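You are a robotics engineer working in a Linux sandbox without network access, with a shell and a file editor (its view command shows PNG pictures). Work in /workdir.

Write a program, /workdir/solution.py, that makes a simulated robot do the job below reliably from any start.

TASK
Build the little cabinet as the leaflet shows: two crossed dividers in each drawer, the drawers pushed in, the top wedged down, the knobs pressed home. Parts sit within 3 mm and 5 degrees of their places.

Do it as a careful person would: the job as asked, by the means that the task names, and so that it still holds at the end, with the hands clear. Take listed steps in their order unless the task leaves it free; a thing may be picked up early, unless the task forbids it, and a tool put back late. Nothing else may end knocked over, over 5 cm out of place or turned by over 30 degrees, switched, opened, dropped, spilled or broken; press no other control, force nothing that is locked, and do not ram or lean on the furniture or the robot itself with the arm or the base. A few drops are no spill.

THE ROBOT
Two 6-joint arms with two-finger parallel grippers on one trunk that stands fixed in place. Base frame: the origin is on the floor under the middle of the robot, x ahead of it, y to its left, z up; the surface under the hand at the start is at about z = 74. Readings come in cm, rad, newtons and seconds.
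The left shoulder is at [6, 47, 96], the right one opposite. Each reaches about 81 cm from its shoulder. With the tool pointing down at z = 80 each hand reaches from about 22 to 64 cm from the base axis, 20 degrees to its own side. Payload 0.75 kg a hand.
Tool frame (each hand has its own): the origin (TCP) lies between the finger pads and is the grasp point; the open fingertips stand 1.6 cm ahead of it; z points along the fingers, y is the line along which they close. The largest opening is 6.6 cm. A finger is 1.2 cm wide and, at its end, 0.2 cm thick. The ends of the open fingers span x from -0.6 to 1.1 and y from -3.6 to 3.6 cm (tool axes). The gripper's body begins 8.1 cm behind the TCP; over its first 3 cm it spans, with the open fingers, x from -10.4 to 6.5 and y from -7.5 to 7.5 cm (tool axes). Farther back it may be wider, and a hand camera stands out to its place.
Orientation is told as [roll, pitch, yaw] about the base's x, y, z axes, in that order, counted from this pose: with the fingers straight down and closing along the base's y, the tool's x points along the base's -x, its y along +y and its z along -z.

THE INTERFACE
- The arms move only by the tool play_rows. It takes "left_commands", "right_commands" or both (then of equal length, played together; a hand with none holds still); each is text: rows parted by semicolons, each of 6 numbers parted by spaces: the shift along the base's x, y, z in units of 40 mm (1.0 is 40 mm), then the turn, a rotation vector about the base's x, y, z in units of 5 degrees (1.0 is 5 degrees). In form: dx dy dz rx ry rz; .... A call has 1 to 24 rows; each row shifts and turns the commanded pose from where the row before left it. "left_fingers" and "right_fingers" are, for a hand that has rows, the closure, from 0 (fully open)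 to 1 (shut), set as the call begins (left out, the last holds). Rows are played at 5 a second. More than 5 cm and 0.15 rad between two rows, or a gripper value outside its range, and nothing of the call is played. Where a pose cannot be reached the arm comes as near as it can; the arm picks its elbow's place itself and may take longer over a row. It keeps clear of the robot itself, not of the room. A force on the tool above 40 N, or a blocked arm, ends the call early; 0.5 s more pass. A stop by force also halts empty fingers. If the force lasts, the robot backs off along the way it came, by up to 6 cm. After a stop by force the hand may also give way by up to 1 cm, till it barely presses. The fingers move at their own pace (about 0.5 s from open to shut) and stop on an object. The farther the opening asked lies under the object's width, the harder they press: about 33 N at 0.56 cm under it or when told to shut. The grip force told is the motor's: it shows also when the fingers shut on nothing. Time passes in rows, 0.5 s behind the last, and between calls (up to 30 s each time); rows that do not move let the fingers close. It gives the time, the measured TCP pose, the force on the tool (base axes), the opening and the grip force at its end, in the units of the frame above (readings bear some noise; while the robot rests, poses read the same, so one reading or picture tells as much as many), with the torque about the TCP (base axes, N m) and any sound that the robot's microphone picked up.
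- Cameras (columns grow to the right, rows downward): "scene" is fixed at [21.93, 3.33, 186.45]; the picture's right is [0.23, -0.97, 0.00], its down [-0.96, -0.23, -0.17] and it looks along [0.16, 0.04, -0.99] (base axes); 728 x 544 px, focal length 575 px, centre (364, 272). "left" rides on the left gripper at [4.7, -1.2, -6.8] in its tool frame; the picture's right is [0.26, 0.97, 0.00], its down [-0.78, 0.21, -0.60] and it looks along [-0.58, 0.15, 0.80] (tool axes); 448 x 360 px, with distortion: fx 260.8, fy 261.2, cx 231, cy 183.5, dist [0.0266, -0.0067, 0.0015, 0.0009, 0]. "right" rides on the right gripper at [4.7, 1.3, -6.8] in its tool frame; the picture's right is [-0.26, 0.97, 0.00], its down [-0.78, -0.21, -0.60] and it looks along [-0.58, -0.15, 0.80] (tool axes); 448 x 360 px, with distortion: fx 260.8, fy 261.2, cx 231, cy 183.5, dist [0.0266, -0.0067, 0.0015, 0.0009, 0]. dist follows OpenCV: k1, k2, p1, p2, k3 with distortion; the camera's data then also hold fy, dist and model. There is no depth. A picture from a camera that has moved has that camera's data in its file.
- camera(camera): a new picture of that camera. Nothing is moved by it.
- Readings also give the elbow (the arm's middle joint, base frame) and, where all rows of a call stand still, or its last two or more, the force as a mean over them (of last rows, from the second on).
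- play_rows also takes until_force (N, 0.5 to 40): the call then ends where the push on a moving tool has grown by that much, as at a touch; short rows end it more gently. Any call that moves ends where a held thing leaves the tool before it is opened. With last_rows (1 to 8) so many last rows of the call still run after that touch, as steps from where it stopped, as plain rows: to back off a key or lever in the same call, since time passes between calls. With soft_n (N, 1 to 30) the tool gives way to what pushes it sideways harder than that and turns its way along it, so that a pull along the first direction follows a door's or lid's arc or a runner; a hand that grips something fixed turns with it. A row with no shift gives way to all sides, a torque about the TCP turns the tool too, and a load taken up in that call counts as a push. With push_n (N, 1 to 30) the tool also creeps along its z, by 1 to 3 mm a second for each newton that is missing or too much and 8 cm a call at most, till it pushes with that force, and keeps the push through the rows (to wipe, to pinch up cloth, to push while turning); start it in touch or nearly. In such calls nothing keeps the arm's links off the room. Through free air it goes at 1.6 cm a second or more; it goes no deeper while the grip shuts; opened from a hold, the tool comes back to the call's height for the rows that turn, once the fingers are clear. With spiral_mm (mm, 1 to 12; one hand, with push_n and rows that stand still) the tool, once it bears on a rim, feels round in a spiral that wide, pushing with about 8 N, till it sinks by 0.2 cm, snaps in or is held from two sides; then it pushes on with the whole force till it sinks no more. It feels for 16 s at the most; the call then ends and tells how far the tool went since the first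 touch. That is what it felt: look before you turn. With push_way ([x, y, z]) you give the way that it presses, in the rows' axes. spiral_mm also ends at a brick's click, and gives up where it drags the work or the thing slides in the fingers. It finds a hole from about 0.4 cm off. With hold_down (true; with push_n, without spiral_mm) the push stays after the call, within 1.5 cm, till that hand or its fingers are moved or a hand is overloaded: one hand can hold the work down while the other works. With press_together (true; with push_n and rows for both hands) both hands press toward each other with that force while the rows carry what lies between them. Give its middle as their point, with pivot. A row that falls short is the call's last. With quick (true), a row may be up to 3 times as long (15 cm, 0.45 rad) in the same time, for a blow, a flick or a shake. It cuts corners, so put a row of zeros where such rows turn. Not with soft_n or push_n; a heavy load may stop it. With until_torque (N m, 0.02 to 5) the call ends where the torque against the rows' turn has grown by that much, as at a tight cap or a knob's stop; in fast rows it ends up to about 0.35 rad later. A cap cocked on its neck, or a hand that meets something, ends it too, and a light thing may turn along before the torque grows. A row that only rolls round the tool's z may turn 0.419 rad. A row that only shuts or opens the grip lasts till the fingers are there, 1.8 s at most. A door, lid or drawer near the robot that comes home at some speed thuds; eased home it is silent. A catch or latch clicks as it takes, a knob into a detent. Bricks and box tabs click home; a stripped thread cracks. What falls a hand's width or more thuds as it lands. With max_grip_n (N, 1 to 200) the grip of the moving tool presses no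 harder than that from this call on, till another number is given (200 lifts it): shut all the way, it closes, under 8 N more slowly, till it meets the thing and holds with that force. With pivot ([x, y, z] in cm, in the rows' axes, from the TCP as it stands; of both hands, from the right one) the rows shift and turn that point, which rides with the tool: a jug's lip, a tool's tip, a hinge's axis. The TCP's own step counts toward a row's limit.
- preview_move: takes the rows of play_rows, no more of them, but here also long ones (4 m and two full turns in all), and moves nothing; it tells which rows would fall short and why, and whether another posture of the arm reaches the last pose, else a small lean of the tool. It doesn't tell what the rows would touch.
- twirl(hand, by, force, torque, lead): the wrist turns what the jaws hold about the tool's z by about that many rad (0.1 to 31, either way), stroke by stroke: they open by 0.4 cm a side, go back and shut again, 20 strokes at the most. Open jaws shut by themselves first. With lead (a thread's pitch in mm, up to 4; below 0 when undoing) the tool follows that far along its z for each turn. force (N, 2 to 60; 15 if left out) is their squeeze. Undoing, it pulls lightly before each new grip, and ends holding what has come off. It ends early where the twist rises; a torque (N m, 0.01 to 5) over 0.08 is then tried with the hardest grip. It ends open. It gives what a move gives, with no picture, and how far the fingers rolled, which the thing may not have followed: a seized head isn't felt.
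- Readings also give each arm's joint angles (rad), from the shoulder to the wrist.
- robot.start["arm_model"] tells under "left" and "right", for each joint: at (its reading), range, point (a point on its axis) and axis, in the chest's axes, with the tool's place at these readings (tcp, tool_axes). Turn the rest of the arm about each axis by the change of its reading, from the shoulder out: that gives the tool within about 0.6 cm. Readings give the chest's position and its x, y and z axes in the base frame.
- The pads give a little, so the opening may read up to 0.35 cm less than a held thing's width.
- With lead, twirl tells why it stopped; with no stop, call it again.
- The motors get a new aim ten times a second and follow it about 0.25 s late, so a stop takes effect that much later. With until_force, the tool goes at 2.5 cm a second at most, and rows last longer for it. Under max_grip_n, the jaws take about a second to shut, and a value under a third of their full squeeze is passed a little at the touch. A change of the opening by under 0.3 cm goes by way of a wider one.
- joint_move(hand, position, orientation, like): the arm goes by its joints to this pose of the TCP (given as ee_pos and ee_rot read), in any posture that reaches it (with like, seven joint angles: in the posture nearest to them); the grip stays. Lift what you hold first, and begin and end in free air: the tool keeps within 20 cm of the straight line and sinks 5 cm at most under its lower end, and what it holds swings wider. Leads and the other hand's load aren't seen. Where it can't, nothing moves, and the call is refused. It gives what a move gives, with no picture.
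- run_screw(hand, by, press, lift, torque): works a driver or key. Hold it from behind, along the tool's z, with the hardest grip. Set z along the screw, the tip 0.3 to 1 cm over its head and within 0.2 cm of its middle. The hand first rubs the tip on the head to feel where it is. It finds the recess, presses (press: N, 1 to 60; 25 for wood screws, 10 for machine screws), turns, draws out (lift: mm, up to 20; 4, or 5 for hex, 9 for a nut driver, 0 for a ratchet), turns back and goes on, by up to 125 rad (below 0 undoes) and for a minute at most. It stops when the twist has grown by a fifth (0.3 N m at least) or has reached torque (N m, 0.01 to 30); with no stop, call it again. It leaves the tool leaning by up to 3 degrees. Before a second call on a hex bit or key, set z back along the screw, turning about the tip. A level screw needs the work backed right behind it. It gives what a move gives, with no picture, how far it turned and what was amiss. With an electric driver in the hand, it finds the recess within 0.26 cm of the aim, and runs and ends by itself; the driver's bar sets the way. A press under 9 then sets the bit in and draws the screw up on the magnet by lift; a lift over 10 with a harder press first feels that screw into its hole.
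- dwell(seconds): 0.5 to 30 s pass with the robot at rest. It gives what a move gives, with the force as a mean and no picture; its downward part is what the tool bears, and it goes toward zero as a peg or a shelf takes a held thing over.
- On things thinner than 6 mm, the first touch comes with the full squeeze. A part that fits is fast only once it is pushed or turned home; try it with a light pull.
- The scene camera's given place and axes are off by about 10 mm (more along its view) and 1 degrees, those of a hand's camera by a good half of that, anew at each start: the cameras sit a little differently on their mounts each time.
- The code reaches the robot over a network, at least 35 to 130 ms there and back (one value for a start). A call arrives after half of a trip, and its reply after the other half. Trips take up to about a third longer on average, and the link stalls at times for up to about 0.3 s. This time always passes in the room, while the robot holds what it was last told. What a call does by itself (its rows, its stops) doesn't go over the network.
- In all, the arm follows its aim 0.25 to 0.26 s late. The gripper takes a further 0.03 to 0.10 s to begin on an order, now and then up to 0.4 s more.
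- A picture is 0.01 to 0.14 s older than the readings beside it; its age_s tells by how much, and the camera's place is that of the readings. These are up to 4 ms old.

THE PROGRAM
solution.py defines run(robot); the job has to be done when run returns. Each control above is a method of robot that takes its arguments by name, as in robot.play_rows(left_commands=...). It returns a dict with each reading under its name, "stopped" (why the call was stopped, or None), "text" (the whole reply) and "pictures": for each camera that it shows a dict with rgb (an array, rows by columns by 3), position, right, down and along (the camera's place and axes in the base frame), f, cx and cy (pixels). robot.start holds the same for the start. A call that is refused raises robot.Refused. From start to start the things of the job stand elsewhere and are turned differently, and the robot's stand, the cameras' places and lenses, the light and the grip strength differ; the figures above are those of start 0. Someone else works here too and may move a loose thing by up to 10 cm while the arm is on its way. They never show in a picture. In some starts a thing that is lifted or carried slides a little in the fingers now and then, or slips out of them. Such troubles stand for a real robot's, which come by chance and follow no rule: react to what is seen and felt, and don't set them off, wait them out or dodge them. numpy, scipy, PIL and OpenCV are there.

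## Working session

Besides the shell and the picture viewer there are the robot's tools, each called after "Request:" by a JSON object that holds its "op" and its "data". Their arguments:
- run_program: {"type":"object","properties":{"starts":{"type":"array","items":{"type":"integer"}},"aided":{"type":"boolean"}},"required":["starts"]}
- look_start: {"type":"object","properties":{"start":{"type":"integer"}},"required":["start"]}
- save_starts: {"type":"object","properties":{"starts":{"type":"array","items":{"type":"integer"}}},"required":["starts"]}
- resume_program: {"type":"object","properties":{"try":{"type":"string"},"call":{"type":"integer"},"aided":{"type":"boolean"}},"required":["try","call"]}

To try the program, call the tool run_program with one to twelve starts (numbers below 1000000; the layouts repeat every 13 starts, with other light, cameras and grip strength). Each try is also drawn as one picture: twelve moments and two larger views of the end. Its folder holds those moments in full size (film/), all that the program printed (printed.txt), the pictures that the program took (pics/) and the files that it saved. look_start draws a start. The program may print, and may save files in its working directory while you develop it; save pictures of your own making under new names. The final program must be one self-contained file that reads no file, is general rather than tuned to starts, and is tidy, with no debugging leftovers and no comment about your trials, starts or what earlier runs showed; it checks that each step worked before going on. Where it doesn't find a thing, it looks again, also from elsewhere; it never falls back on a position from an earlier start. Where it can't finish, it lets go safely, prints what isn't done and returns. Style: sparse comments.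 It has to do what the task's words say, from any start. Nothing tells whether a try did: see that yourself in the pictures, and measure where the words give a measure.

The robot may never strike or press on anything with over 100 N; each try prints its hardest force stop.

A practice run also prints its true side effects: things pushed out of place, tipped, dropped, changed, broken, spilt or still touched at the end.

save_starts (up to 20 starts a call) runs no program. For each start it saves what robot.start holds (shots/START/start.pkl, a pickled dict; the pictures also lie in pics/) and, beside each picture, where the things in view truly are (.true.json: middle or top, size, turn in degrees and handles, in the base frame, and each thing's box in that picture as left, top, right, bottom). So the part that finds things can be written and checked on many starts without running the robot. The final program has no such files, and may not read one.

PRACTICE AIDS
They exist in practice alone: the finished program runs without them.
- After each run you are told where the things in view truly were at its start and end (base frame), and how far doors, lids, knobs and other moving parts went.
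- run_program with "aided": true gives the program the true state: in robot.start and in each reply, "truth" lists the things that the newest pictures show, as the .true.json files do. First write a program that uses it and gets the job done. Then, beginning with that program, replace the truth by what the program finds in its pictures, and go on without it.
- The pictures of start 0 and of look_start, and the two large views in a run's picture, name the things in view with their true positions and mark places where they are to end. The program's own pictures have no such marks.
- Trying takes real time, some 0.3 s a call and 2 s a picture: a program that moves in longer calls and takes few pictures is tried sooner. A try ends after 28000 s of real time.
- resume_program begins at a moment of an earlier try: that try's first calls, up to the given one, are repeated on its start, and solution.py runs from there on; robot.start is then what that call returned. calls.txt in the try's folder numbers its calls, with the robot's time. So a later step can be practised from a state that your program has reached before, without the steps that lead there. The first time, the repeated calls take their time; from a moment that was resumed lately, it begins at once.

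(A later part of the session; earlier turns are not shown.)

```bash
cd /workdir && cat src/g_arm.py src/h_bench.py
```

```text
MOUNTS = {"left": pose((4.75, -1.25, -6.845), rot((-0.5442, -0.4183, 1.2642))),
          "right": pose((4.75, 1.25, -6.845), rot((-0.4491, -0.5826, 1.7588)))}
OPEN = 6.6
FINGER_TIP = vec(0.35, 0, 1.47)
# How far a joint stays off its command: per N m that it bears, and by its friction (rad).
SAG = vec(2.85, 2.85, 2.85, 8.2, 6.7, 12) / 1000
FRICTION, FRICTION_BY_LOAD = vec(5.5, 3.8, 7.2, 2.4, 1.5, 6) / 1000, vec(0, 1.2, 0, 1.9, 1.7, 0) / 1000
# Doubt about the joints' zeros, the shoulder's pose and the fingers' pose on the wrist.
ARM_DOUBT = np.diag(np.repeat([0.012, 0.04, 0.6, 0.006, 0.2, 0.008], 3) ** 2)
ARM_DRIFT = np.diag(np.repeat([0, 0.0004, 0.01, 0, 0.01, 0.0004], 3) ** 2)
READING_DOUBT = spread(0.02, 0.001)


class Arm:
    """Where an arm truly is, from its readings and the errors found in them so far."""

    def __init__(self, side):
        self.side = side
        self.zero, self.base, self.tip = np.zeros(6), np.eye(4), np.eye(4)
        self.tool = Frame(np.eye(4), None, PALM)
        self.camera = Frame(MOUNTS[side], self.tool)
        self.fingers = [Frame(np.eye(4), self.tool, FINGERS[sign]) for sign in (1, -1)]
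        self.limbs = [Frame(np.eye(4), None, LIMB), Frame(np.eye(4), None, LIMB)]
        self.body = [self.tool] + self.fingers + self.limbs
        self.q, self.gap, self.aim = np.zeros(6), OPEN, np.eye(4)
        self.held, self.plan, self.home, self.load, self.bias = None, None, None, 0.0, np.zeros(6)

    def read(self, reply):
        self.q = inverse(self.side, pose(reply[self.side + "_ee_pos"], from_rpy(reply[self.side + "_ee_rot"])))
        self.gap = reply[self.side + "_finger_gap"]
        self.refresh()

    def read_picture(self, picture):
        self.q = inverse(self.side, given_pose(picture) @ inv(MOUNTS[self.side]))
        self.refresh()

    def refresh(self):
        T, points, axes = forward(self.side, self.q + self.zero)
        self.tool.local = self.base @ T @ self.tip
        for finger, sign in zip(self.fingers, (1, -1)):
            finger.local = pose((0, sign * self.gap / 2, 0))
        for limb, start, end in zip(self.limbs, points[1:3], points[2:4]):
            along = unit(end - start)
            limb.local = self.base @ pose(start, np.column_stack([np.cross(axes[1], along), axes[1], along]))

    def pose_at(self, q):
        return self.base @ forward(self.side, q + self.zero)[0] @ self.tip

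    def joints(self, T):
        return inverse(self.side, inv(self.base) @ T @ inv(self.tip)) - self.zero

    def solve(self, T):
        """Joint readings that bring the tool to a pose; None if it is out of reach."""
        if norm(span_of(self.side, T)) > 62:
            return None
        q = self.joints(T)
        return q if np.all(q > JOINT_LOW) and np.all(q < JOINT_HIGH) else None

    def reach(self, *poses):
        """The joint readings for all the poses; None if one is out of reach."""
        qs = list(itertools.takewhile(lambda q: q is not None, map(self.solve, poses)))
        return qs if len(qs) == len(poses) and np.ptp(qs, axis=0).max() < 1.5 else None

    def sensitivity(self):
        """How the tool's pose, in its own axes, changes with the arm's errors."""
        T = self.tool.local
        by_base = np.eye(6)
        by_base[:3, 3:] = -skew(T[:3, 3] - SHOULDER[self.side])
        moves = np.hstack([jacobian(self.side, self.q + self.zero), by_base])
        return np.hstack([np.kron(np.eye(2), T[:3, :3].T) @ moves, np.eye(6)])

    def nudge(self, change):
        self.zero = self.zero + change[:6]
        self.base = moved(np.eye(4), change[6:9], change[9:12], SHOULDER[self.side]) @ self.base
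        self.tip = self.tip @ pose(change[12:15], rot(change[15:]))
        self.refresh()

    def command(self, q, sense, force=(0, 0, 0)):
        """The aim under which the joints rest at q, each having come in the given sense, and press with a force."""
        T, points, axes = forward(self.side, q)
        torque = -0.01 * np.cross(axes, T[:3, 3] - points) @ force
        for mass, place, last in ((1.19, points[2], 1), (1.05, apply(T, (-1.2, 0, -10.2)), 5), (self.load, T[:3, 3], 5)):
            arms = place - points
            torque += 0.0981 * mass * (arms[:, 0] * axes[:, 1] - arms[:, 1] * axes[:, 0]) * (np.arange(6) <= last)
        return q + self.bias - SAG * torque + sense * (FRICTION + FRICTION_BY_LOAD * np.abs(torque))

    def cloud(self, qs, gap, cargo=()):
        """Points on the hand, the forearm and the cargo at each posture, and the radius that each stands for."""
        fingers = [FINGERS[sign].skin(0.7) + (0, sign * gap / 2, 0) for sign in (1, -1)]
        groups = fingers + [apply(T, shape.skin(1.2)) for shape, T in cargo] + [PALM.skin(1.8)]
        local = np.concatenate(groups)
        radii = np.concatenate([np.zeros(len(local) - len(groups[-1])), np.full(len(groups[-1]), 0.4), np.full(9, 4.0)])
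        cloud = []
        for q in qs:
            T, points, _ = forward(self.side, q + self.zero)
            cloud.append(np.concatenate([apply(self.base @ T @ self.tip, local), np.linspace(points[2], points[3], 9)]))
        return np.array(cloud), radii


class Belief:
    """One Kalman filter over the arms' errors, the scene camera and the poses of the things."""

    def __init__(self, arms):
        self.P, self.slots = np.zeros((0, 0)), {}
        self.owners = {arm.tool: arm for arm in arms}
        for arm in arms:
            self.reset(arm, ARM_DOUBT)

    def reset(self, key, covariance):
        if key not in self.slots:
            self.slots[key] = slice(len(self.P), len(self.P) + len(covariance))
            self.P = np.pad(self.P, (0, len(covariance)))
        s = self.slots[key]
        self.P[s], self.P[:, s] = 0, 0
        self.P[s, s] = covariance

    def loosen(self, key, covariance):
        self.P[self.slots[key], self.slots[key]] += covariance

    def movers(self, frames):
        """The uncertain frames that these ride on."""
        found = []
        for frame in frames:
            while frame is not None:
                if frame not in found and (frame in self.slots or frame in self.owners):
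                    found.append(frame)
                frame = frame.parent
        return found

    def prior(self, frames):
        A, noise = np.zeros((6 * len(frames), len(self.P))), 1e-9 * np.eye(6 * len(frames))
        for k, frame in enumerate(frames):
            rows = slice(6 * k, 6 * k + 6)
            if frame in self.owners:
                A[rows, self.slots[self.owners[frame]]] = self.owners[frame].sensitivity()
                noise[rows, rows] = READING_DOUBT
            else:
                A[rows, self.slots[frame]] = np.eye(6)
        return A, A @ self.P @ A.T + noise

    def absorb(self, fit):
        twist = np.concatenate([Frame(local).twist_to(frame.local) for frame, local in zip(fit.free, fit.origin)])
        fit.restore()
        A, prior = self.prior(fit.free)
        gain = np.linalg.solve(prior, A @ self.P).T
        change = gain @ twist
        self.P -= gain @ (prior - fit.covariance) @ gain.T
        self.P = (self.P + self.P.T) / 2
        for key, s in self.slots.items():
            key.nudge(change[s])
PARKED = {"left": pose((27, 56, 107), TOOL_DOWN), "right": pose((28, -52, 107), TOOL_DOWN)}
FAR = 3.0


class Trouble(Exception):
    """A step did not work; the job looks again and tries anew."""


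def least_gap(cloud, radii, things, floor=True):
    """For each set of points, its least distance from the things and the table, up to FAR."""
    gaps = np.minimum((cloud[..., 2] - radii).min(1) - TABLE, FAR) if floor else np.full(len(cloud), FAR)
    low, high = (cloud - radii[:, None]).min(1) - FAR, (cloud + radii[:, None]).max(1) + FAR
    for thing in things:
        T, shape = thing.T, thing.shape
        middle, half = apply(T, shape.middle), np.abs(T[:3, :3]) @ (shape.high - shape.middle)
        sets = np.nonzero(np.all((low < middle + half) & (high > middle - half), 1))[0]
        if len(sets):
            local = apply(inv(T), cloud[sets])
            beyond = np.abs(local - shape.middle) - (shape.high - shape.middle)
            apart = np.maximum(np.maximum(beyond[..., 0], beyond[..., 1]), beyond[..., 2])
            near = apart - radii < gaps[sets, None]
            if near.any():
                apart[near] = np.maximum(apart[near], shape.distance(local[near]))
            gaps[sets] = np.minimum(gaps[sets], (apart - radii).min(1))
    return gaps


def shortest_path(ends, batches, cost, passable):
    """Nodes that lead from one end to the other, with more batches of them taken as needed; None if none do."""
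    nodes, known = list(ends), {}
    for batch in batches:
        nodes += batch
        costs = np.array([[cost(a, b) for b in nodes] for a in nodes])
        for _ in range(100):
            for (i, j), free in known.items():
                if not free:
                    costs[i, j] = costs[j, i] = 0
            before = dijkstra(costs, indices=1, return_predecessors=True)[1]
            if before[0] < 0:
                break
            path = [0]
            while path[-1] != 1:
                path.append(before[path[-1]])
            for i, j in zip(path, path[1:]):
                if (i, j) not in known:
                    known[i, j] = passable(nodes[i], nodes[j])
                if not known[i, j]:
                    break
            else:
                return [nodes[i] for i in path]
    return None


def rows_between(a, b):
    """About how many rows a straight run of the joints takes."""
    d = b - a
    return max(math.hypot(55 * d[0], 45 * d[1] + 25 * d[2], 22 * d[2], 12 * d[3], 15 * d[4]) / 4.5,
               math.hypot(abs(d[0]) * 0.5 + abs(d[5]) + 0.7 * abs(d[3]), d[1] + d[2] + d[4]) / 0.15)


def eased(count):
    share = np.arange(1, count + 1) / count
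    return 0.2 * share + 0.8 * share ** 2 * (3 - 2 * share)


def lying(T, shift, turn, rise=0.0, tilt=0.0):
    """Covariance, in a thing's own axes, of shifts and turns on the table."""
    return spread_about(pose(R=T[:3, :3].T), (shift, shift, rise), (tilt, tilt, turn))


class Bench:
    """The robot, what it believes about the table, and the means to look and to move."""

    def __init__(self, robot):
        self.robot = robot
        self.left, self.right = self.arms = [Arm("left"), Arm("right")]
        self.belief = Belief(self.arms)
        self.things, self.spots, self.fixtures, self.table = [], [], [Frame(np.eye(4), None, STAND)], None
        self.scene_camera = Frame(given_pose(robot.start["pictures"]["scene"]))
        self.belief.reset(self.scene_camera, spread((0.8, 0.8, 1.3), 0.015))
        self.rng = np.random.default_rng(0)
        self.take(robot.start)

    def take(self, reply):
        for arm in self.arms:
            arm.read(reply)
        return reply

    def other(self, arm):
        return self.right if arm is self.left else self.left

    def add(self, thing, covariance):
        self.things.append(thing)
        self.belief.reset(thing, covariance)

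    # Looking

    def view(self, arm=None):
        name = "scene" if arm is None else arm.side
        picture = self.robot.camera(camera=name)["pictures"][name]
        if arm is None:
            return View(picture, self.scene_camera, self.left.body + self.right.body)
        arm.read_picture(picture)
        self.belief.loosen(arm, ARM_DRIFT)
        return View(picture, arm.camera, arm.fingers + self.other(arm).body)

    def fit(self, views, skip=(), near=False):
        """The best match of all things in view, not yet believed."""
        shown = [thing for thing in self.things if not any(thing.rides_on(frame) for frame in skip)]
        counts = sum(np.bincount(Outline(view, shown, self.things, step=8).owner, minlength=len(shown))
                     for view in views)
        shown = [thing for thing, count in zip(shown, counts) if count > 3]
        free = self.belief.movers([view.frame for view in views] + shown)
        fit = Fit(views, shown, self.things, free, self.belief.prior(free)[1])
        doubt = 0 if near else fit.doubt()
        if doubt > 6:
            return fit.search(6, 8000)
        return fit.search(2, 1500) if doubt > 1.8 else fit.refine((4, 3, 2))

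    def learn(self, views, near=False):
        """Updates the belief from the views; tells how well each thing in them matched."""
        for thing in self.things:
            if thing.parent is None:
                self.belief.loosen(thing, lying(thing.T, 0.006, 0.0006))
        fit = self.fit(views, near=near)
        matches = {thing: fit.match(thing) for thing, (_, count) in fit.support.items() if count >= 8}
        poor = [thing for thing, share in matches.items() if share < 0.4]
        if poor and len(poor) < len(matches):
            fit.restore()
            fit = self.fit(views, poor, near)
        if fit.overall() > 0.5:
            self.belief.absorb(fit)
            return matches
        fit.restore()
        return dict.fromkeys(matches, 0.0)

    def look(self, *arms):
        self.views = [self.view(arm) for arm in arms]
        return self.learn(self.views)

    # Keeping clear

    def cargo(self, arm):
        back = inv(arm.tool.T)
        return [(thing.shape, back @ thing.T) for thing in self.things if thing.rides_on(arm.tool)]

    def obstacles(self, skip=()):
        return [thing for thing in self.things + self.spots + self.fixtures
                if not any(thing.rides_on(frame) for frame in skip)]

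    def clearance(self, arm, qs, gap=None, cargo=(), skip=(), alone=False):
        """The least distance of the arm from everything else, at each posture."""
        cloud, radii = arm.cloud(qs, arm.gap if gap is None else gap, cargo)
        gaps = least_gap(cloud, radii, self.obstacles([arm.tool, *skip]))
        return gaps if alone else np.minimum(gaps, least_gap(cloud, radii + 1.5, self.other(arm).body, False))

    def route(self, arm, goal, gap, margin=1.8):
        """Postures that lead to the goal by straight runs of the joints; None if there is no way."""
        cargo, ends = self.cargo(arm), np.array([arm.q, goal])
        at_ends = np.minimum(self.clearance(arm, ends, gap, cargo) - 0.15, margin / 3)
        if at_ends[1] < -0.4:
            return None
        places = np.array([arm.pose_at(q)[:3, 3] for q in ends])
        upright = arm.held is not None and arm.held.shape is DRAWER

        def free(qs):
            poses = np.array([arm.pose_at(q) for q in qs])
            away = np.linalg.norm(poses[:, None, :3, 3] - places, axis=2)
            clear = self.clearance(arm, qs, gap, cargo) > np.minimum((at_ends + margin * away / 8).min(1), margin)
            return clear & ((poses @ arm.held.local)[:, 2, 2] > 0.85) if upright else clear

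        def passable(a, b):
            qs = np.linspace(a, b, 3 + int(rows_between(a, b) * 2.5))
            return all(free(qs[k::3]).all() for k in (1, 2, 0))

        def kept(qs):
            qs = [q for q in qs if q is not None and np.all(q > JOINT_LOW) and np.all(q < JOINT_HIGH)]
            return list(itertools.compress(qs, free(qs))) if qs else []

        def batches():
            yield []
            poses = [arm.pose_at(q) for q in ends]
            yield kept([arm.solve(moved(T, way)) for T in poses for way in (
                4 * EZ, 10 * EZ, 18 * EZ, vec(-3, 0, 4), vec(-4, 0, 16), -6 * T[:3, 2], -13 * T[:3, 2])]
                + [q - vec(0, lift, 0, 0, -lift * (q[4] < 1.6), 0) for q in ends for lift in (0.15, 0.35)])
            for count in (10, 20, 30):
                mixed = ends[0] + (ends[1] - ends[0]) * self.rng.uniform(size=(2 * count, 6))
                yield kept([arm.solve(moved(T, way)) for T in poses for way in self.rng.normal(5 * EZ, 4, (count // 2, 3))]
                           + list(self.rng.normal(mixed - vec(0, 0.35, 0, 0, 0, 0), vec(0.35, 0.3, 0.3, 0.2, 0.3, 0.2))))
        return shortest_path(ends, batches(), lambda a, b: rows_between(a, b) + 2, passable)

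    # Moving

    def place_joints(self, arm, T):
        """Sets the commanded pose anew, wherever it was."""
        self.take(self.robot.joint_move(hand=arm.side, position=T[:3, 3].tolist(), orientation=to_rpy(T[:3, :3])))
        arm.aim, arm.bias = T, np.zeros(6)

    def play(self, arm, aims, gap=None):
        rows = []
        for q in aims:
            T = forward(arm.side, q)[0]
            shift, turn = between(arm.aim, T)
            count = 1 + int(max(norm(shift) / 4.9, norm(turn) / 0.148))
            rows += [" ".join(f"{v / count:.6f}" for v in (*(shift / 4), *(turn / DEG / 5)))] * count
            arm.aim = T
        fingers = {} if gap is None else {arm.side + "_fingers": float(np.clip(1 - gap / OPEN, 0, 1))}
        for first in range(0, len(rows), 24):
            reply = self.take(self.robot.play_rows(**{arm.side + "_commands": ";".join(rows[first:first + 24])}, **fingers))
            if reply["stopped"]:
                self.place_joints(arm, forward(arm.side, arm.command(arm.q, 0))[0])
                raise Trouble(f"the {arm.side} arm was stopped: {reply['stopped']}")

    def follow(self, arm, qs, gap=None, force=(0, 0, 0)):
        """Runs through the postures, one a row, making up for sag and friction."""
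        at, aims = arm.q, []
        for q in qs:
            sense = np.clip((q - at) / 0.002, -1, 1)
            at = np.where(np.abs(sense) == 1, q, at)
            aims.append(arm.command(q, sense, force))
        self.play(arm, aims, gap)

    def travel(self, arm, goal, gap=None):
        """Goes to a posture by a free way; the other arm makes room if it must."""
        if goal is None:
            raise Trouble(f"the {arm.side} arm cannot reach")
        path = self.route(arm, goal, gap)
        if path is None and self.park(self.other(arm)):
            path = self.route(arm, goal, gap)
        path = path or self.route(arm, goal, gap, 1.0)
        if path is None:
            raise Trouble(f"the {arm.side} arm finds no free way")
        self.run_along(arm, path, gap)

    def run_along(self, arm, path, gap=None):
        self.follow(arm, [a + (b - a) * share for a, b in zip(path, path[1:])
                          for share in eased(2 + int(1.3 * rows_between(a, b)))], gap)

    def park(self, arm):
        """Takes the arm out of the way; tells whether it moved."""
        goal = arm.solve(PARKED[arm.side])
        path = self.route(arm, goal, None) if rows_between(arm.q, goal) > 1 else None
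        if path:
            self.run_along(arm, path)
        return bool(path)

    def line(self, arm, start, end, step):
        shift, turn = between(start, end)
        count = 1 + int(max(norm(shift), 15 * norm(turn)) / step)
        qs = [arm.joints(blend(start, end, (k + 1) / count)) for k in range(count)]
        if np.any(np.array(qs) < JOINT_LOW - 0.15) or np.any(np.array(qs) > JOINT_HIGH + 0.08):
            raise Trouble(f"the {arm.side} arm cannot reach")
        return qs

    def slide(self, arm, T, step=1.2, gap=None, force=(0, 0, 0)):
        """Moves the tool straight to a pose; the fingers go first."""
        self.follow(arm, [arm.q] * (0 if gap is None else 2) + self.line(arm, arm.tool.T, T, step), gap, force)

    def settle(self, arm, T, tolerance=0.1, point=FINGER_TIP, tries=3):
        """Corrects the tool in free air till a point on it is where it should be."""
        goal = arm.joints(T)
        for _ in range(tries):
            if norm(apply(T, point) - apply(arm.tool.T, point)) < tolerance:
                break
            moving = np.abs(goal - arm.q) > 0.002
            self.follow(arm, [goal])
            arm.bias += 0.3 * np.clip(goal - arm.q, -0.01, 0.01) * moving

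    def rest(self, arm, gap=None, rows=2):
        """Stays where the arm is, without pressing, while the fingers move."""
        self.follow(arm, [arm.q] * rows, gap)
```

```bash
cd /workdir && cat src/i_survey.py src/j_plan.py
```

```text
NAMES = {FOOT: "foot", TOP: "top", DRAWER: "drawer", SIDES[1]: "left side", SIDES[-1]: "right side", BACK: "back",
         LONG_DIVIDER: "long divider", SHORT_DIVIDER: "short divider", WEDGE: "wedge", KNOB: "knob",
         PANEL_RACK: "panel rack", DIVIDER_RACK: "divider rack", KNOB_BLOCK: "block"}
QUARTER = math.pi / 2
# The ways in which the small parts lie, the usual one first.
RESTS = {WEDGE: [resting(WEDGE, turn) for turn in (np.zeros(3), EX * QUARTER, -EX * QUARTER,
                                                   rotvec(rot(EY * 0.098) @ rot(EX * math.pi)))],
         KNOB: [resting(KNOB, EY * turn) for turn in (QUARTER, 0.385, -QUARTER)]}


def part(shape, local=None, parent=None):
    return Frame(resting(shape) if local is None else local, parent, shape, NAMES[shape])


def panel_rack():
    rack = part(PANEL_RACK)
    return [rack, part(SIDES[1], pose((0, 6, 2.2)), rack), part(SIDES[-1], pose((0, -1.02, 2.2)), rack),
            part(BACK, moved(flat(0, -6.02, 0.55, -QUARTER), turn=0.037 * EX), rack)]


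def divider_rack():
    rack = part(DIVIDER_RACK)
    return [rack] + [part((LONG_DIVIDER, SHORT_DIVIDER)[k % 2], pose((4.5 * k - 11.22, 0, 0.6)), rack) for k in range(6)]


def middle_of(thing):
    return apply(thing.T, thing.shape.middle)


def strain(qs):
    """How near the postures come to the joints' limits."""
    qs = np.reshape(qs, (-1, 6))
    return float(np.exp(-np.minimum(qs - JOINT_LOW, JOINT_HIGH - qs) / 0.12).sum(1).max())


class Survey(Bench):
    """Finds the parts and learns the errors of the cameras and the arms."""

    def all_of(self, *shapes):
        return [thing for thing in self.things if thing.shape in shapes]

    def the(self, shape):
        return self.all_of(shape)[0]

    def find_mounts(self):
        for arm in self.arms:
            view = View(self.robot.start["pictures"][arm.side], arm.camera)
            Fit([view], arm.fingers, arm.fingers, [arm.camera], spread((0.5, 0.5, 0.9), 0.007), 3).search(4, 4000)

    def spot(self, view, members, yaws, besides=(), count=4):
        """Puts an assembly where the scene picture shows it; tells how well it matches there."""
        root, results = members[0], []
        root.local = rest = resting(root.shape)
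        known = [thing for thing in self.things if thing not in members] + list(besides)
        for T in flat_places(view, members, np.array(yaws) * DEG, count, known):
            root.local = T @ rest
            fit = Fit([view], members, members + known, [root], lying(root.T, 0.6, 0.06), 3).refine((4, 3, 2))
            results.append((fit.score, fit.overall(), root.local))
        _, match, root.local = max(results, key=lambda result: result[0])
        return match

    def spot_plates(self, view):
        """The top and the foot have one outline, so both ways of telling them apart are tried."""
        results = []
        for shapes in ((TOP, FOOT), (FOOT, TOP)):
            first, second = plates = [part(shape) for shape in shapes]
            matches = [self.spot(view, [first], range(0, 180, 5)), self.spot(view, [second], range(0, 180, 5), [first])]
            results.append(list(zip(plates, matches)))
        return max(results, key=lambda result: sum(match for _, match in result))

    def find_large_parts(self, view):
        def keep(members, match):
            if match < 0.55:
                raise Trouble(f"the {members[0].name} is not to be seen")
            self.add(members[0], lying(members[0].T, 6, 0.2, 0.02, 0.002))
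            for member in members[1:]:
                self.add(member, spread(0.07, (0.015, 0.03 if member.shape is BACK else 0.01, 0.01)))
        self.things.clear()
        for members in ([part(DRAWER)] for _ in range(3)):
            keep(members, self.spot(view, members, range(0, 360, 5)))
        for plate, match in self.spot_plates(view):
            keep([plate], match)
        for members in (panel_rack(), divider_rack(), [part(KNOB_BLOCK)]):
            keep(members, self.spot(view, members, range(-20, 21, 5)))
        self.learn([view], near=True)

    def find_again(self, view, root):
        """Searches a scene picture for a large part that has been moved; tells whether it was found."""
        members, before = [root] + [thing for thing in self.things if thing.parent and thing.root is root], root.local
        if self.spot(view, members, yaw_of(before) / DEG + np.arange(-45, 46, 5)) < 0.6 or norm(root.place - before[:3, 3]) > 20:
            root.local = before
            return False
        self.belief.reset(root, lying(root.T, 0.3, 0.03, 0.02, 0.002))
        return True

    def astray(self, matches, limit):
        """The large parts on the table that do not match the pictures."""
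        return [thing for thing, share in matches.items() if share < limit and thing.parent is None and thing.shape not in RESTS]

    def check_scene(self):
        """Looks at the whole table and finds anew what has been moved; tells whether all was found."""
        view = self.view()
        found = [self.find_again(view, thing) for thing in self.astray(self.learn([view]), 0.4)]
        if any(found):
            self.learn([view], near=True)
        return all(found)

    def map_table(self, view):
        self.table, leaflet = table_and_leaflet(view, self.things)
        self.fixtures[1:] = [Frame(np.eye(4), None, leaflet)] if leaflet else []

    def candidates(self, view):
        """What may be a wedge or a knob in the view, the plainest first."""
        return [part(shape, flat(*place, 0, yaw or 0) @ RESTS[shape][0])
                for place, yaw in dark_spots(view, self.things, self.table) for shape in [KNOB if yaw is None else WEDGE]]

    def note_small_parts(self, view):
        self.spots = self.candidates(view)[:5 - len(self.all_of(WEDGE, KNOB))]

    def recognise(self, view, place):
        """The small part that a close view shows about a place, or None."""
        fits = []
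        for shape, rests in RESTS.items():
            for k, rest in enumerate(rests):
                for yaw in range(0, 360, 360 if shape is KNOB and k != 1 else 30):
                    thing = part(shape, flat(*place[:2], 0, yaw * DEG) @ rest)
                    fit = Fit([view], [thing], self.things + [thing], [thing], lying(thing.T, 0.6, 0.15), 2.5)
                    for twist in fit.guesses(1, 600):
                        fit.step_by(twist)
                        fits.append((fit.refine((4, 2)), 1.0 if k else 1.08))
        fits.sort(key=lambda entry: -entry[0].score * entry[1])
        fits = [(fit.search(2, 600), odds) for fit, odds in fits[:6]]
        if fits:
            best = max(fits, key=lambda entry: entry[0].score * entry[1])[0]
            if best.overall() > 0.55:
                return best.shown[0]
        return None

    def identify(self, spot):
        """Looks at a spot closely; gives the part that lies there, or None."""
        point = middle_of(spot)
        for arm in sorted(self.arms, key=lambda arm: norm(point - SHOULDER[arm.side])):
            across = spot.T[:3, 1] * (spot.shape is WEDGE)
            if arm.held is None and self.observe(arm, [spot], point, 15, lambda along: abs(along @ across) - 4 * abs(along[2] + 0.75)):
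                self.look(arm)
                thing = self.recognise(self.views[0], point)
                self.spots = [other for other in self.spots if norm(middle_of(other) - point) > 1]
                if thing:
                    self.add(thing, lying(thing.T, 0.3, 0.05, 0.02, 0.002))
                    self.learn(self.views, near=True)
                return thing
        return None

    def vantages(self, arm, point, distance):
        """Postures from which the hand's camera looks at the point, and the camera's pose at each."""
        for heading, lean, roll in itertools.product(range(0, 360, 30), (0, 22, 44, 66), (0, 60, 180, 300)):
            if lean or not roll:
                T = pose(R=tool_axes(heading * DEG, lean * DEG, roll * DEG))
                camera = T @ arm.camera.local
                T[:3, 3] = point - distance * camera[:3, 2] - camera[:3, 3]
                q = arm.solve(T) if camera[2, 2] < -0.15 else None
                if q is not None:
                    yield q, T @ arm.camera.local

    def observe(self, arm, subjects, point, distance=17.0, liking=lambda along: 0.0):
        """Brings a hand's camera to where it sees most of the subjects' edges near the point."""
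        near = [t for t in self.obstacles([arm.tool]) + self.other(arm).body
                if norm(middle_of(t) - point) < distance + t.shape.radius + 5]
        options = [(0.5 * strain(q) + 0.02 * rows_between(arm.q, q) - liking(camera[:3, 2]) + extra, q, camera[:3, 3])
                   for scale, extra in ((1, 0), (1.4, 0.5)) for q, camera in self.vantages(arm, point, scale * distance)]
        rated = []
        for cost, q, eye in sorted(options, key=lambda option: option[0]):
            if len(rated) < 14 and self.clearance(arm, [q], None if arm.held else OPEN, self.cargo(arm))[0] > 1.5:
                for subject in subjects:
                    points = apply(subject.T, subject.shape.samples(apply(inv(subject.T), eye), 0.04)[0])
                    points = points[np.linalg.norm(points - point, axis=1) < 0.55 * distance]
                    for thing in near:
                        points = points[~thing.shape.hides(apply(inv(thing.T), eye), apply(inv(thing.T), points))]
                    cost -= math.log(len(points) + 1) / len(subjects)
                rated.append((cost, q))
        for _, q in sorted(rated, key=lambda option: option[0])[:3]:
            path = self.route(arm, q, None if arm.held else OPEN)
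            if path:
                self.run_along(arm, path, None if arm.held else OPEN)
                return True
        return False

    def find_arm_errors(self):
        """Looks at the parts from several sides with each hand."""
        foot, top, rack, dividers = map(self.the, (FOOT, TOP, PANEL_RACK, DIVIDER_RACK))
        drawers = sorted(self.all_of(DRAWER), key=lambda drawer: drawer.place[0])
        tours = {self.right: ((top, 20, 60), (foot, 80, 45), (rack, -20, 45), (top, 120, 70), (rack, 40, 70)),
                 self.left: ((drawers[1], -20, 60), (foot, -80, 45), (dividers, 20, 45), (drawers[0], -120, 70),
                             (drawers[2], -40, 70))}
        for arm, tour in tours.items():
            good = 0
            for thing, heading, dip in tour:
                wanted = rot(EZ * heading * DEG) @ rot(EY * dip * DEG) @ EX
                if self.observe(arm, [thing], thing.place + EZ * (8 if thing is rack else 1), 27 if good < 2 else 22,
                                lambda along: 6 * along @ wanted):
                    good += self.look(arm).get(thing, 0) > 0.5
            self.park(arm)
            if good < 3:
                raise Trouble(f"the {arm.side} hand's camera does not find the parts")
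STAND_OFF, LIFT, HOVER, RACK_DEPTH = 5.0, 2.6, 2.5, 1.5
HALF_TURN = flat(0, 0, 0, math.pi)
TIP_CORNERS = FINGER_TIP + box_corners((-0.49, 0.49), (-0.18, 0.18), (0,))


class Grip:
    """A way to hold a part: the tool's pose in the part's axes, the width held, and what speaks against it."""

    def __init__(self, tip, across, ahead, width, spare, cost):
        R = np.column_stack([np.cross(across, ahead), across, ahead])
        self.T, self.width, self.cost = pose(tip - R @ FINGER_TIP, R), width, cost
        self.opening, self.parting = min(width + spare, OPEN), width + min(spare, 1.0)


def fan(middles, across, width, leans, beyond=1.0, spare=1.6, cost=0.0, down=-EZ, best=0):
    """Grips whose tips reach beyond each middle, leant about the line of closing by so many degrees."""
    return [Grip(middle + beyond * ahead, flip * across, ahead, width, spare, cost + ((lean - best) / 70) ** 2)
            for lean in (range(-leans, leans + 1, 10) if isinstance(leans, int) else leans)
            for ahead in [rot(across * lean * DEG) @ down] for middle in middles for flip in (1, -1)]


def low_fan(x, across, width, leans, cost=0.0, best=0):
    """Grips on a low part, with the tips just above what it lies on."""
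    return [grip for lean in leans for grip in fan([(x, 0, 0.25 + 0.49 * abs(math.sin(lean * DEG)))], across, width,
                                                   [lean], 0, cost=cost, best=best)]


def pushes(point, way):
    """Poses of the shut fingers whose foremost edge bears on a point along the way."""
    basis = rot(np.cross(-EZ, way) * QUARTER) if abs(way[2]) < 0.5 else np.eye(3)
    for heading, lean, roll in itertools.product(range(0, 360, 30), (15, 30, 45, 60), range(0, 360, 45)):
        R = basis @ tool_axes(heading * DEG, lean * DEG, roll * DEG)
        corners = TIP_CORNERS @ R.T
        foremost = corners[corners @ way > (corners @ way).max() - 0.03].mean(0)
        if R[2, 2] < -0.49:
            yield Grip(point - foremost + R @ FINGER_TIP, R[:, 1], R[:, 2], 0, 0, (lean / 50) ** 2)


class Kind:
    """How parts of one shape are handled: their mass, their grips, and the turns, each with its cost, that a grip allows."""

    def __init__(self, mass, grips, likes=((HALF_TURN, 0),)):
        self.mass, self.grips, self.likes = mass, grips, [(np.eye(4), 0), *likes]


SIDE_GRIPS = fan([(0, 0, 14.9)], EX, 4.0, 70) + fan([(0, 0, 12.9)], EY, 1.2, 70, cost=3)
KINDS = {
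    FOOT: Kind(0.31, fan([(0, y, -0.5) for y in (-8.83, 8.83)], EY, 1.93, 40, 0.8, 0.65)),
    SIDES[1]: Kind(0.11, SIDE_GRIPS, ()),
    SIDES[-1]: Kind(0.11, SIDE_GRIPS, ()),
    BACK: Kind(0.065, [grip for y in (0, -1.5, 1.5, -3, 3) for grip in fan([(0, y, 12.1)], EX, 0.6, 70, cost=0.1 * y * y)]),
    TOP: Kind(0.19, fan([(0, 0, 3.3)], EX, 1.6, 50, 1.2)),
    DRAWER: Kind(0.17, fan([(-4.05, y, 2.6) for y in (-1.9, 1.9)], EX, 1.6, 50), ()),
    LONG_DIVIDER: Kind(0.012, fan([(0, y, 2.4) for y in (-1.5, 1.5)], EX, 0.6, 50)),
    SHORT_DIVIDER: Kind(0.008, fan([(0, y, 2.4) for y in (-1.8, 1.8)], EX, 0.6, 50)),
    WEDGE: Kind(0.005, low_fan(-1.5, EY, 1.2, range(-45, 1, 9), best=-25) + low_fan(-1.5, EY, 1.2, range(9, 46, 9), 1)
                + low_fan(0, EY, 1.2, range(-45, 46, 9), 2) + low_fan(0, EX, 4.6, range(-45, 46, 9), 2.5),
                [(moved(np.eye(4), turn=EZ * skew * DEG, about=(-1, 0, 0)), abs(skew) / 10) for skew in (-24, -12, 12, 24)]),
    KNOB: Kind(0.005, [grip for roll in range(-90, 91, 15) for grip in fan(
        [(-1.35, 0, 0)], rot(EX * roll * DEG) @ EY, 2.2, (15, 25, 35, 45), 0.55, down=EX, best=25)],
        [(pose(R=rot(EX * roll * DEG)), 0) for roll in range(15, 360, 15)]),
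}


class Seat(Frame):
    """Where a part belongs. In its own axes: its leading points, its way in, and the offset at which it enters best."""

    def __init__(self, local, parent=None, depth=0.0, leads=((0, 0, 0),), way=-EZ, entry=(0, 0, 0), shorts=(0.0,)):
        super().__init__(local, parent)
        self.depth, self.shorts, self.own_way, self.entry = depth, shorts, way, vec(*entry)
        self.leads = np.array(leads, float)
        self.lead = self.leads.mean(0)

    @property
    def way(self):
        return self.T[:3, :3] @ self.own_way

    def short_by(self, distance, beside=0):
        return self.T @ pose(beside - distance * self.own_way)


class Plan:
    def __init__(self, cost, arm, grip, like=None, short=0.0):
        self.cost, self.arm, self.grip, self.like, self.short = cost, arm, grip, like, short


class Planner(Survey):
    """Chooses the hand and the grip with which a part can be both taken and placed."""

    def room(self, arm, qs, gap, skip=()):
        """The cost of how near the hand comes to things; infinite if it would touch."""
        least = self.clearance(arm, qs, gap, skip=skip, alone=True).min()
        return math.inf if least < 0.12 else 2 * math.exp(-least / 0.25)

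    def room_at(self, arm, thing, T, qs, gap):
        """The same, with the thing standing at another pose."""
        local, parent = thing.local, thing.parent
        thing.put(T)
        cost = self.room(arm, qs, gap)
        thing.local, thing.parent = local, parent
        return cost

    def placings(self, thing, seat, arms):
        """Plans that bring the thing to its seat, or as little short of it as the hand has room for."""
        found = []
        for arm, grip in itertools.product(arms, KINDS[thing.shape].grips):
            hover = seat.short_by(seat.depth + HOVER) @ grip.T
            if hover[2, 2] > -0.15 or arm.solve(hover) is None:
                continue
            options = []
            for short in seat.shorts:
                T = seat.short_by(short) @ grip.T
                qs = arm.reach(T, backed(T, 4), hover)
                if qs and all(option.cost > grip.cost + strain(qs) + 0.3 * short for option in options):
                    cost = grip.cost + strain(qs) + 0.3 * short + max(0, -T[2, 0]) + self.room_at(
                        arm, thing, seat.short_by(short, seat.entry), qs[:2], grip.parting)
                    if cost < math.inf:
                        options.append(Plan(cost + self.room(arm, qs[2:], grip.width, [thing]), arm, grip, None, short))
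            found += sorted(options, key=lambda option: option.cost)[:1]
        return [placing for placing in found if placing.cost < math.inf]

    def plan(self, thing, placings, start=None):
        """The best of the placings for which the thing can also be taken from its start; None if there is none."""
        start, options = thing.T if start is None else start, []
        for placing, (like, extra) in itertools.product(placings, KINDS[thing.shape].likes):
            T = start @ like @ placing.grip.T
            qs = T[2, 2] < -0.15 and placing.arm.reach(T, backed(T, STAND_OFF), moved(T, LIFT * EZ))
            if qs:
                cost = placing.cost + extra + strain(qs) + 0.03 * abs(qs[0][5]) + 0.3 * (1 + T[2, 2])
                options.append((Plan(cost, placing.arm, placing.grip, like, placing.short), qs))
        best = Plan(math.inf, None, None)
        for plan, qs in sorted(options, key=lambda option: option[0].cost)[:400]:
            if plan.cost < best.cost:
                plan.cost += self.room_at(plan.arm, thing, start, qs[:2], plan.grip.opening)
                best = min(best, plan, key=lambda option: option.cost)
        return best if best.arm else None

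    def plan_push(self, thing, seat, point, arms):
        """The hand and its pose for pushing the thing home from where it stands; None if there is none."""
        options = []
        for arm, grip in itertools.product(arms, list(pushes(point, seat.own_way))):
            first = thing.T @ pose(-1.5 * seat.own_way) @ grip.T
            qs = arm.reach(seat.short_by(0.4) @ grip.T, first, seat.short_by(-0.5) @ grip.T)
            if qs:
                options.append((Plan(grip.cost + strain(qs) + 0.01 * rows_between(arm.q, qs[1]), arm, grip), qs))
        best = Plan(math.inf, None, None)
        for plan, qs in sorted(options, key=lambda option: option[0].cost)[:200]:
            if plan.cost < best.cost:
                plan.cost += self.room_at(plan.arm, thing, seat.T, qs[:1], 0) + self.room(plan.arm, qs[1:2], 0)
                best = min(best, plan, key=lambda option: option.cost)
        return best if best.arm else None

    def gaps_at(self, shape, poses, things):
        """The least distance of a shape from the things, at each pose."""
        points = shape.skin(1.2)
        cloud = np.array([apply(T, points) for T in poses])
        return least_gap(cloud, np.zeros(len(points)), things, False)

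    def on_the_table(self, shape, T):
        cells = np.round(cells_of(apply(T, shape.middle + 1.1 * (shape.corners - shape.middle)))).astype(int)
        return bool(np.all((cells >= 0) & (cells < self.table.shape)) and self.table[tuple(cells.T)].all())

    def free_places(self, thing, rest, near, count=400):
        """Poses on the table, about a point and the nearest first, at which the thing would have room."""
        offsets = self.rng.normal(0, 12, (count, 2))
        poses = [flat(*(near + offset), 0, self.rng.uniform(-math.pi, math.pi)) @ rest
                 for offset in offsets[np.argsort(np.linalg.norm(offsets, axis=1))]]
        gaps = self.gaps_at(thing.shape, poses, self.obstacles([thing]))
        return [T for T, gap in zip(poses, gaps) if gap > 2 and self.on_the_table(thing.shape, T)]

    def plan_relay(self, thing, placings):
        """A place on the table from which the thing can be taken to its seat, and the plan that puts it there."""
        if thing.parent is not None:
            return None
        found, rest = [], RESTS[thing.shape][0] if thing.shape in RESTS else resting(thing.shape)
        for T in self.free_places(thing, rest, vec(33, 0))[:120]:
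            onward = len(found) < 4 and self.plan(thing, placings, T)
            plan = onward and self.plan(thing, self.placings(thing, Seat(T), self.arms))
            if plan:
                found.append((onward.cost + plan.cost, T, plan))
        return min(found, key=lambda entry: entry[0])[1:] if found else None
```

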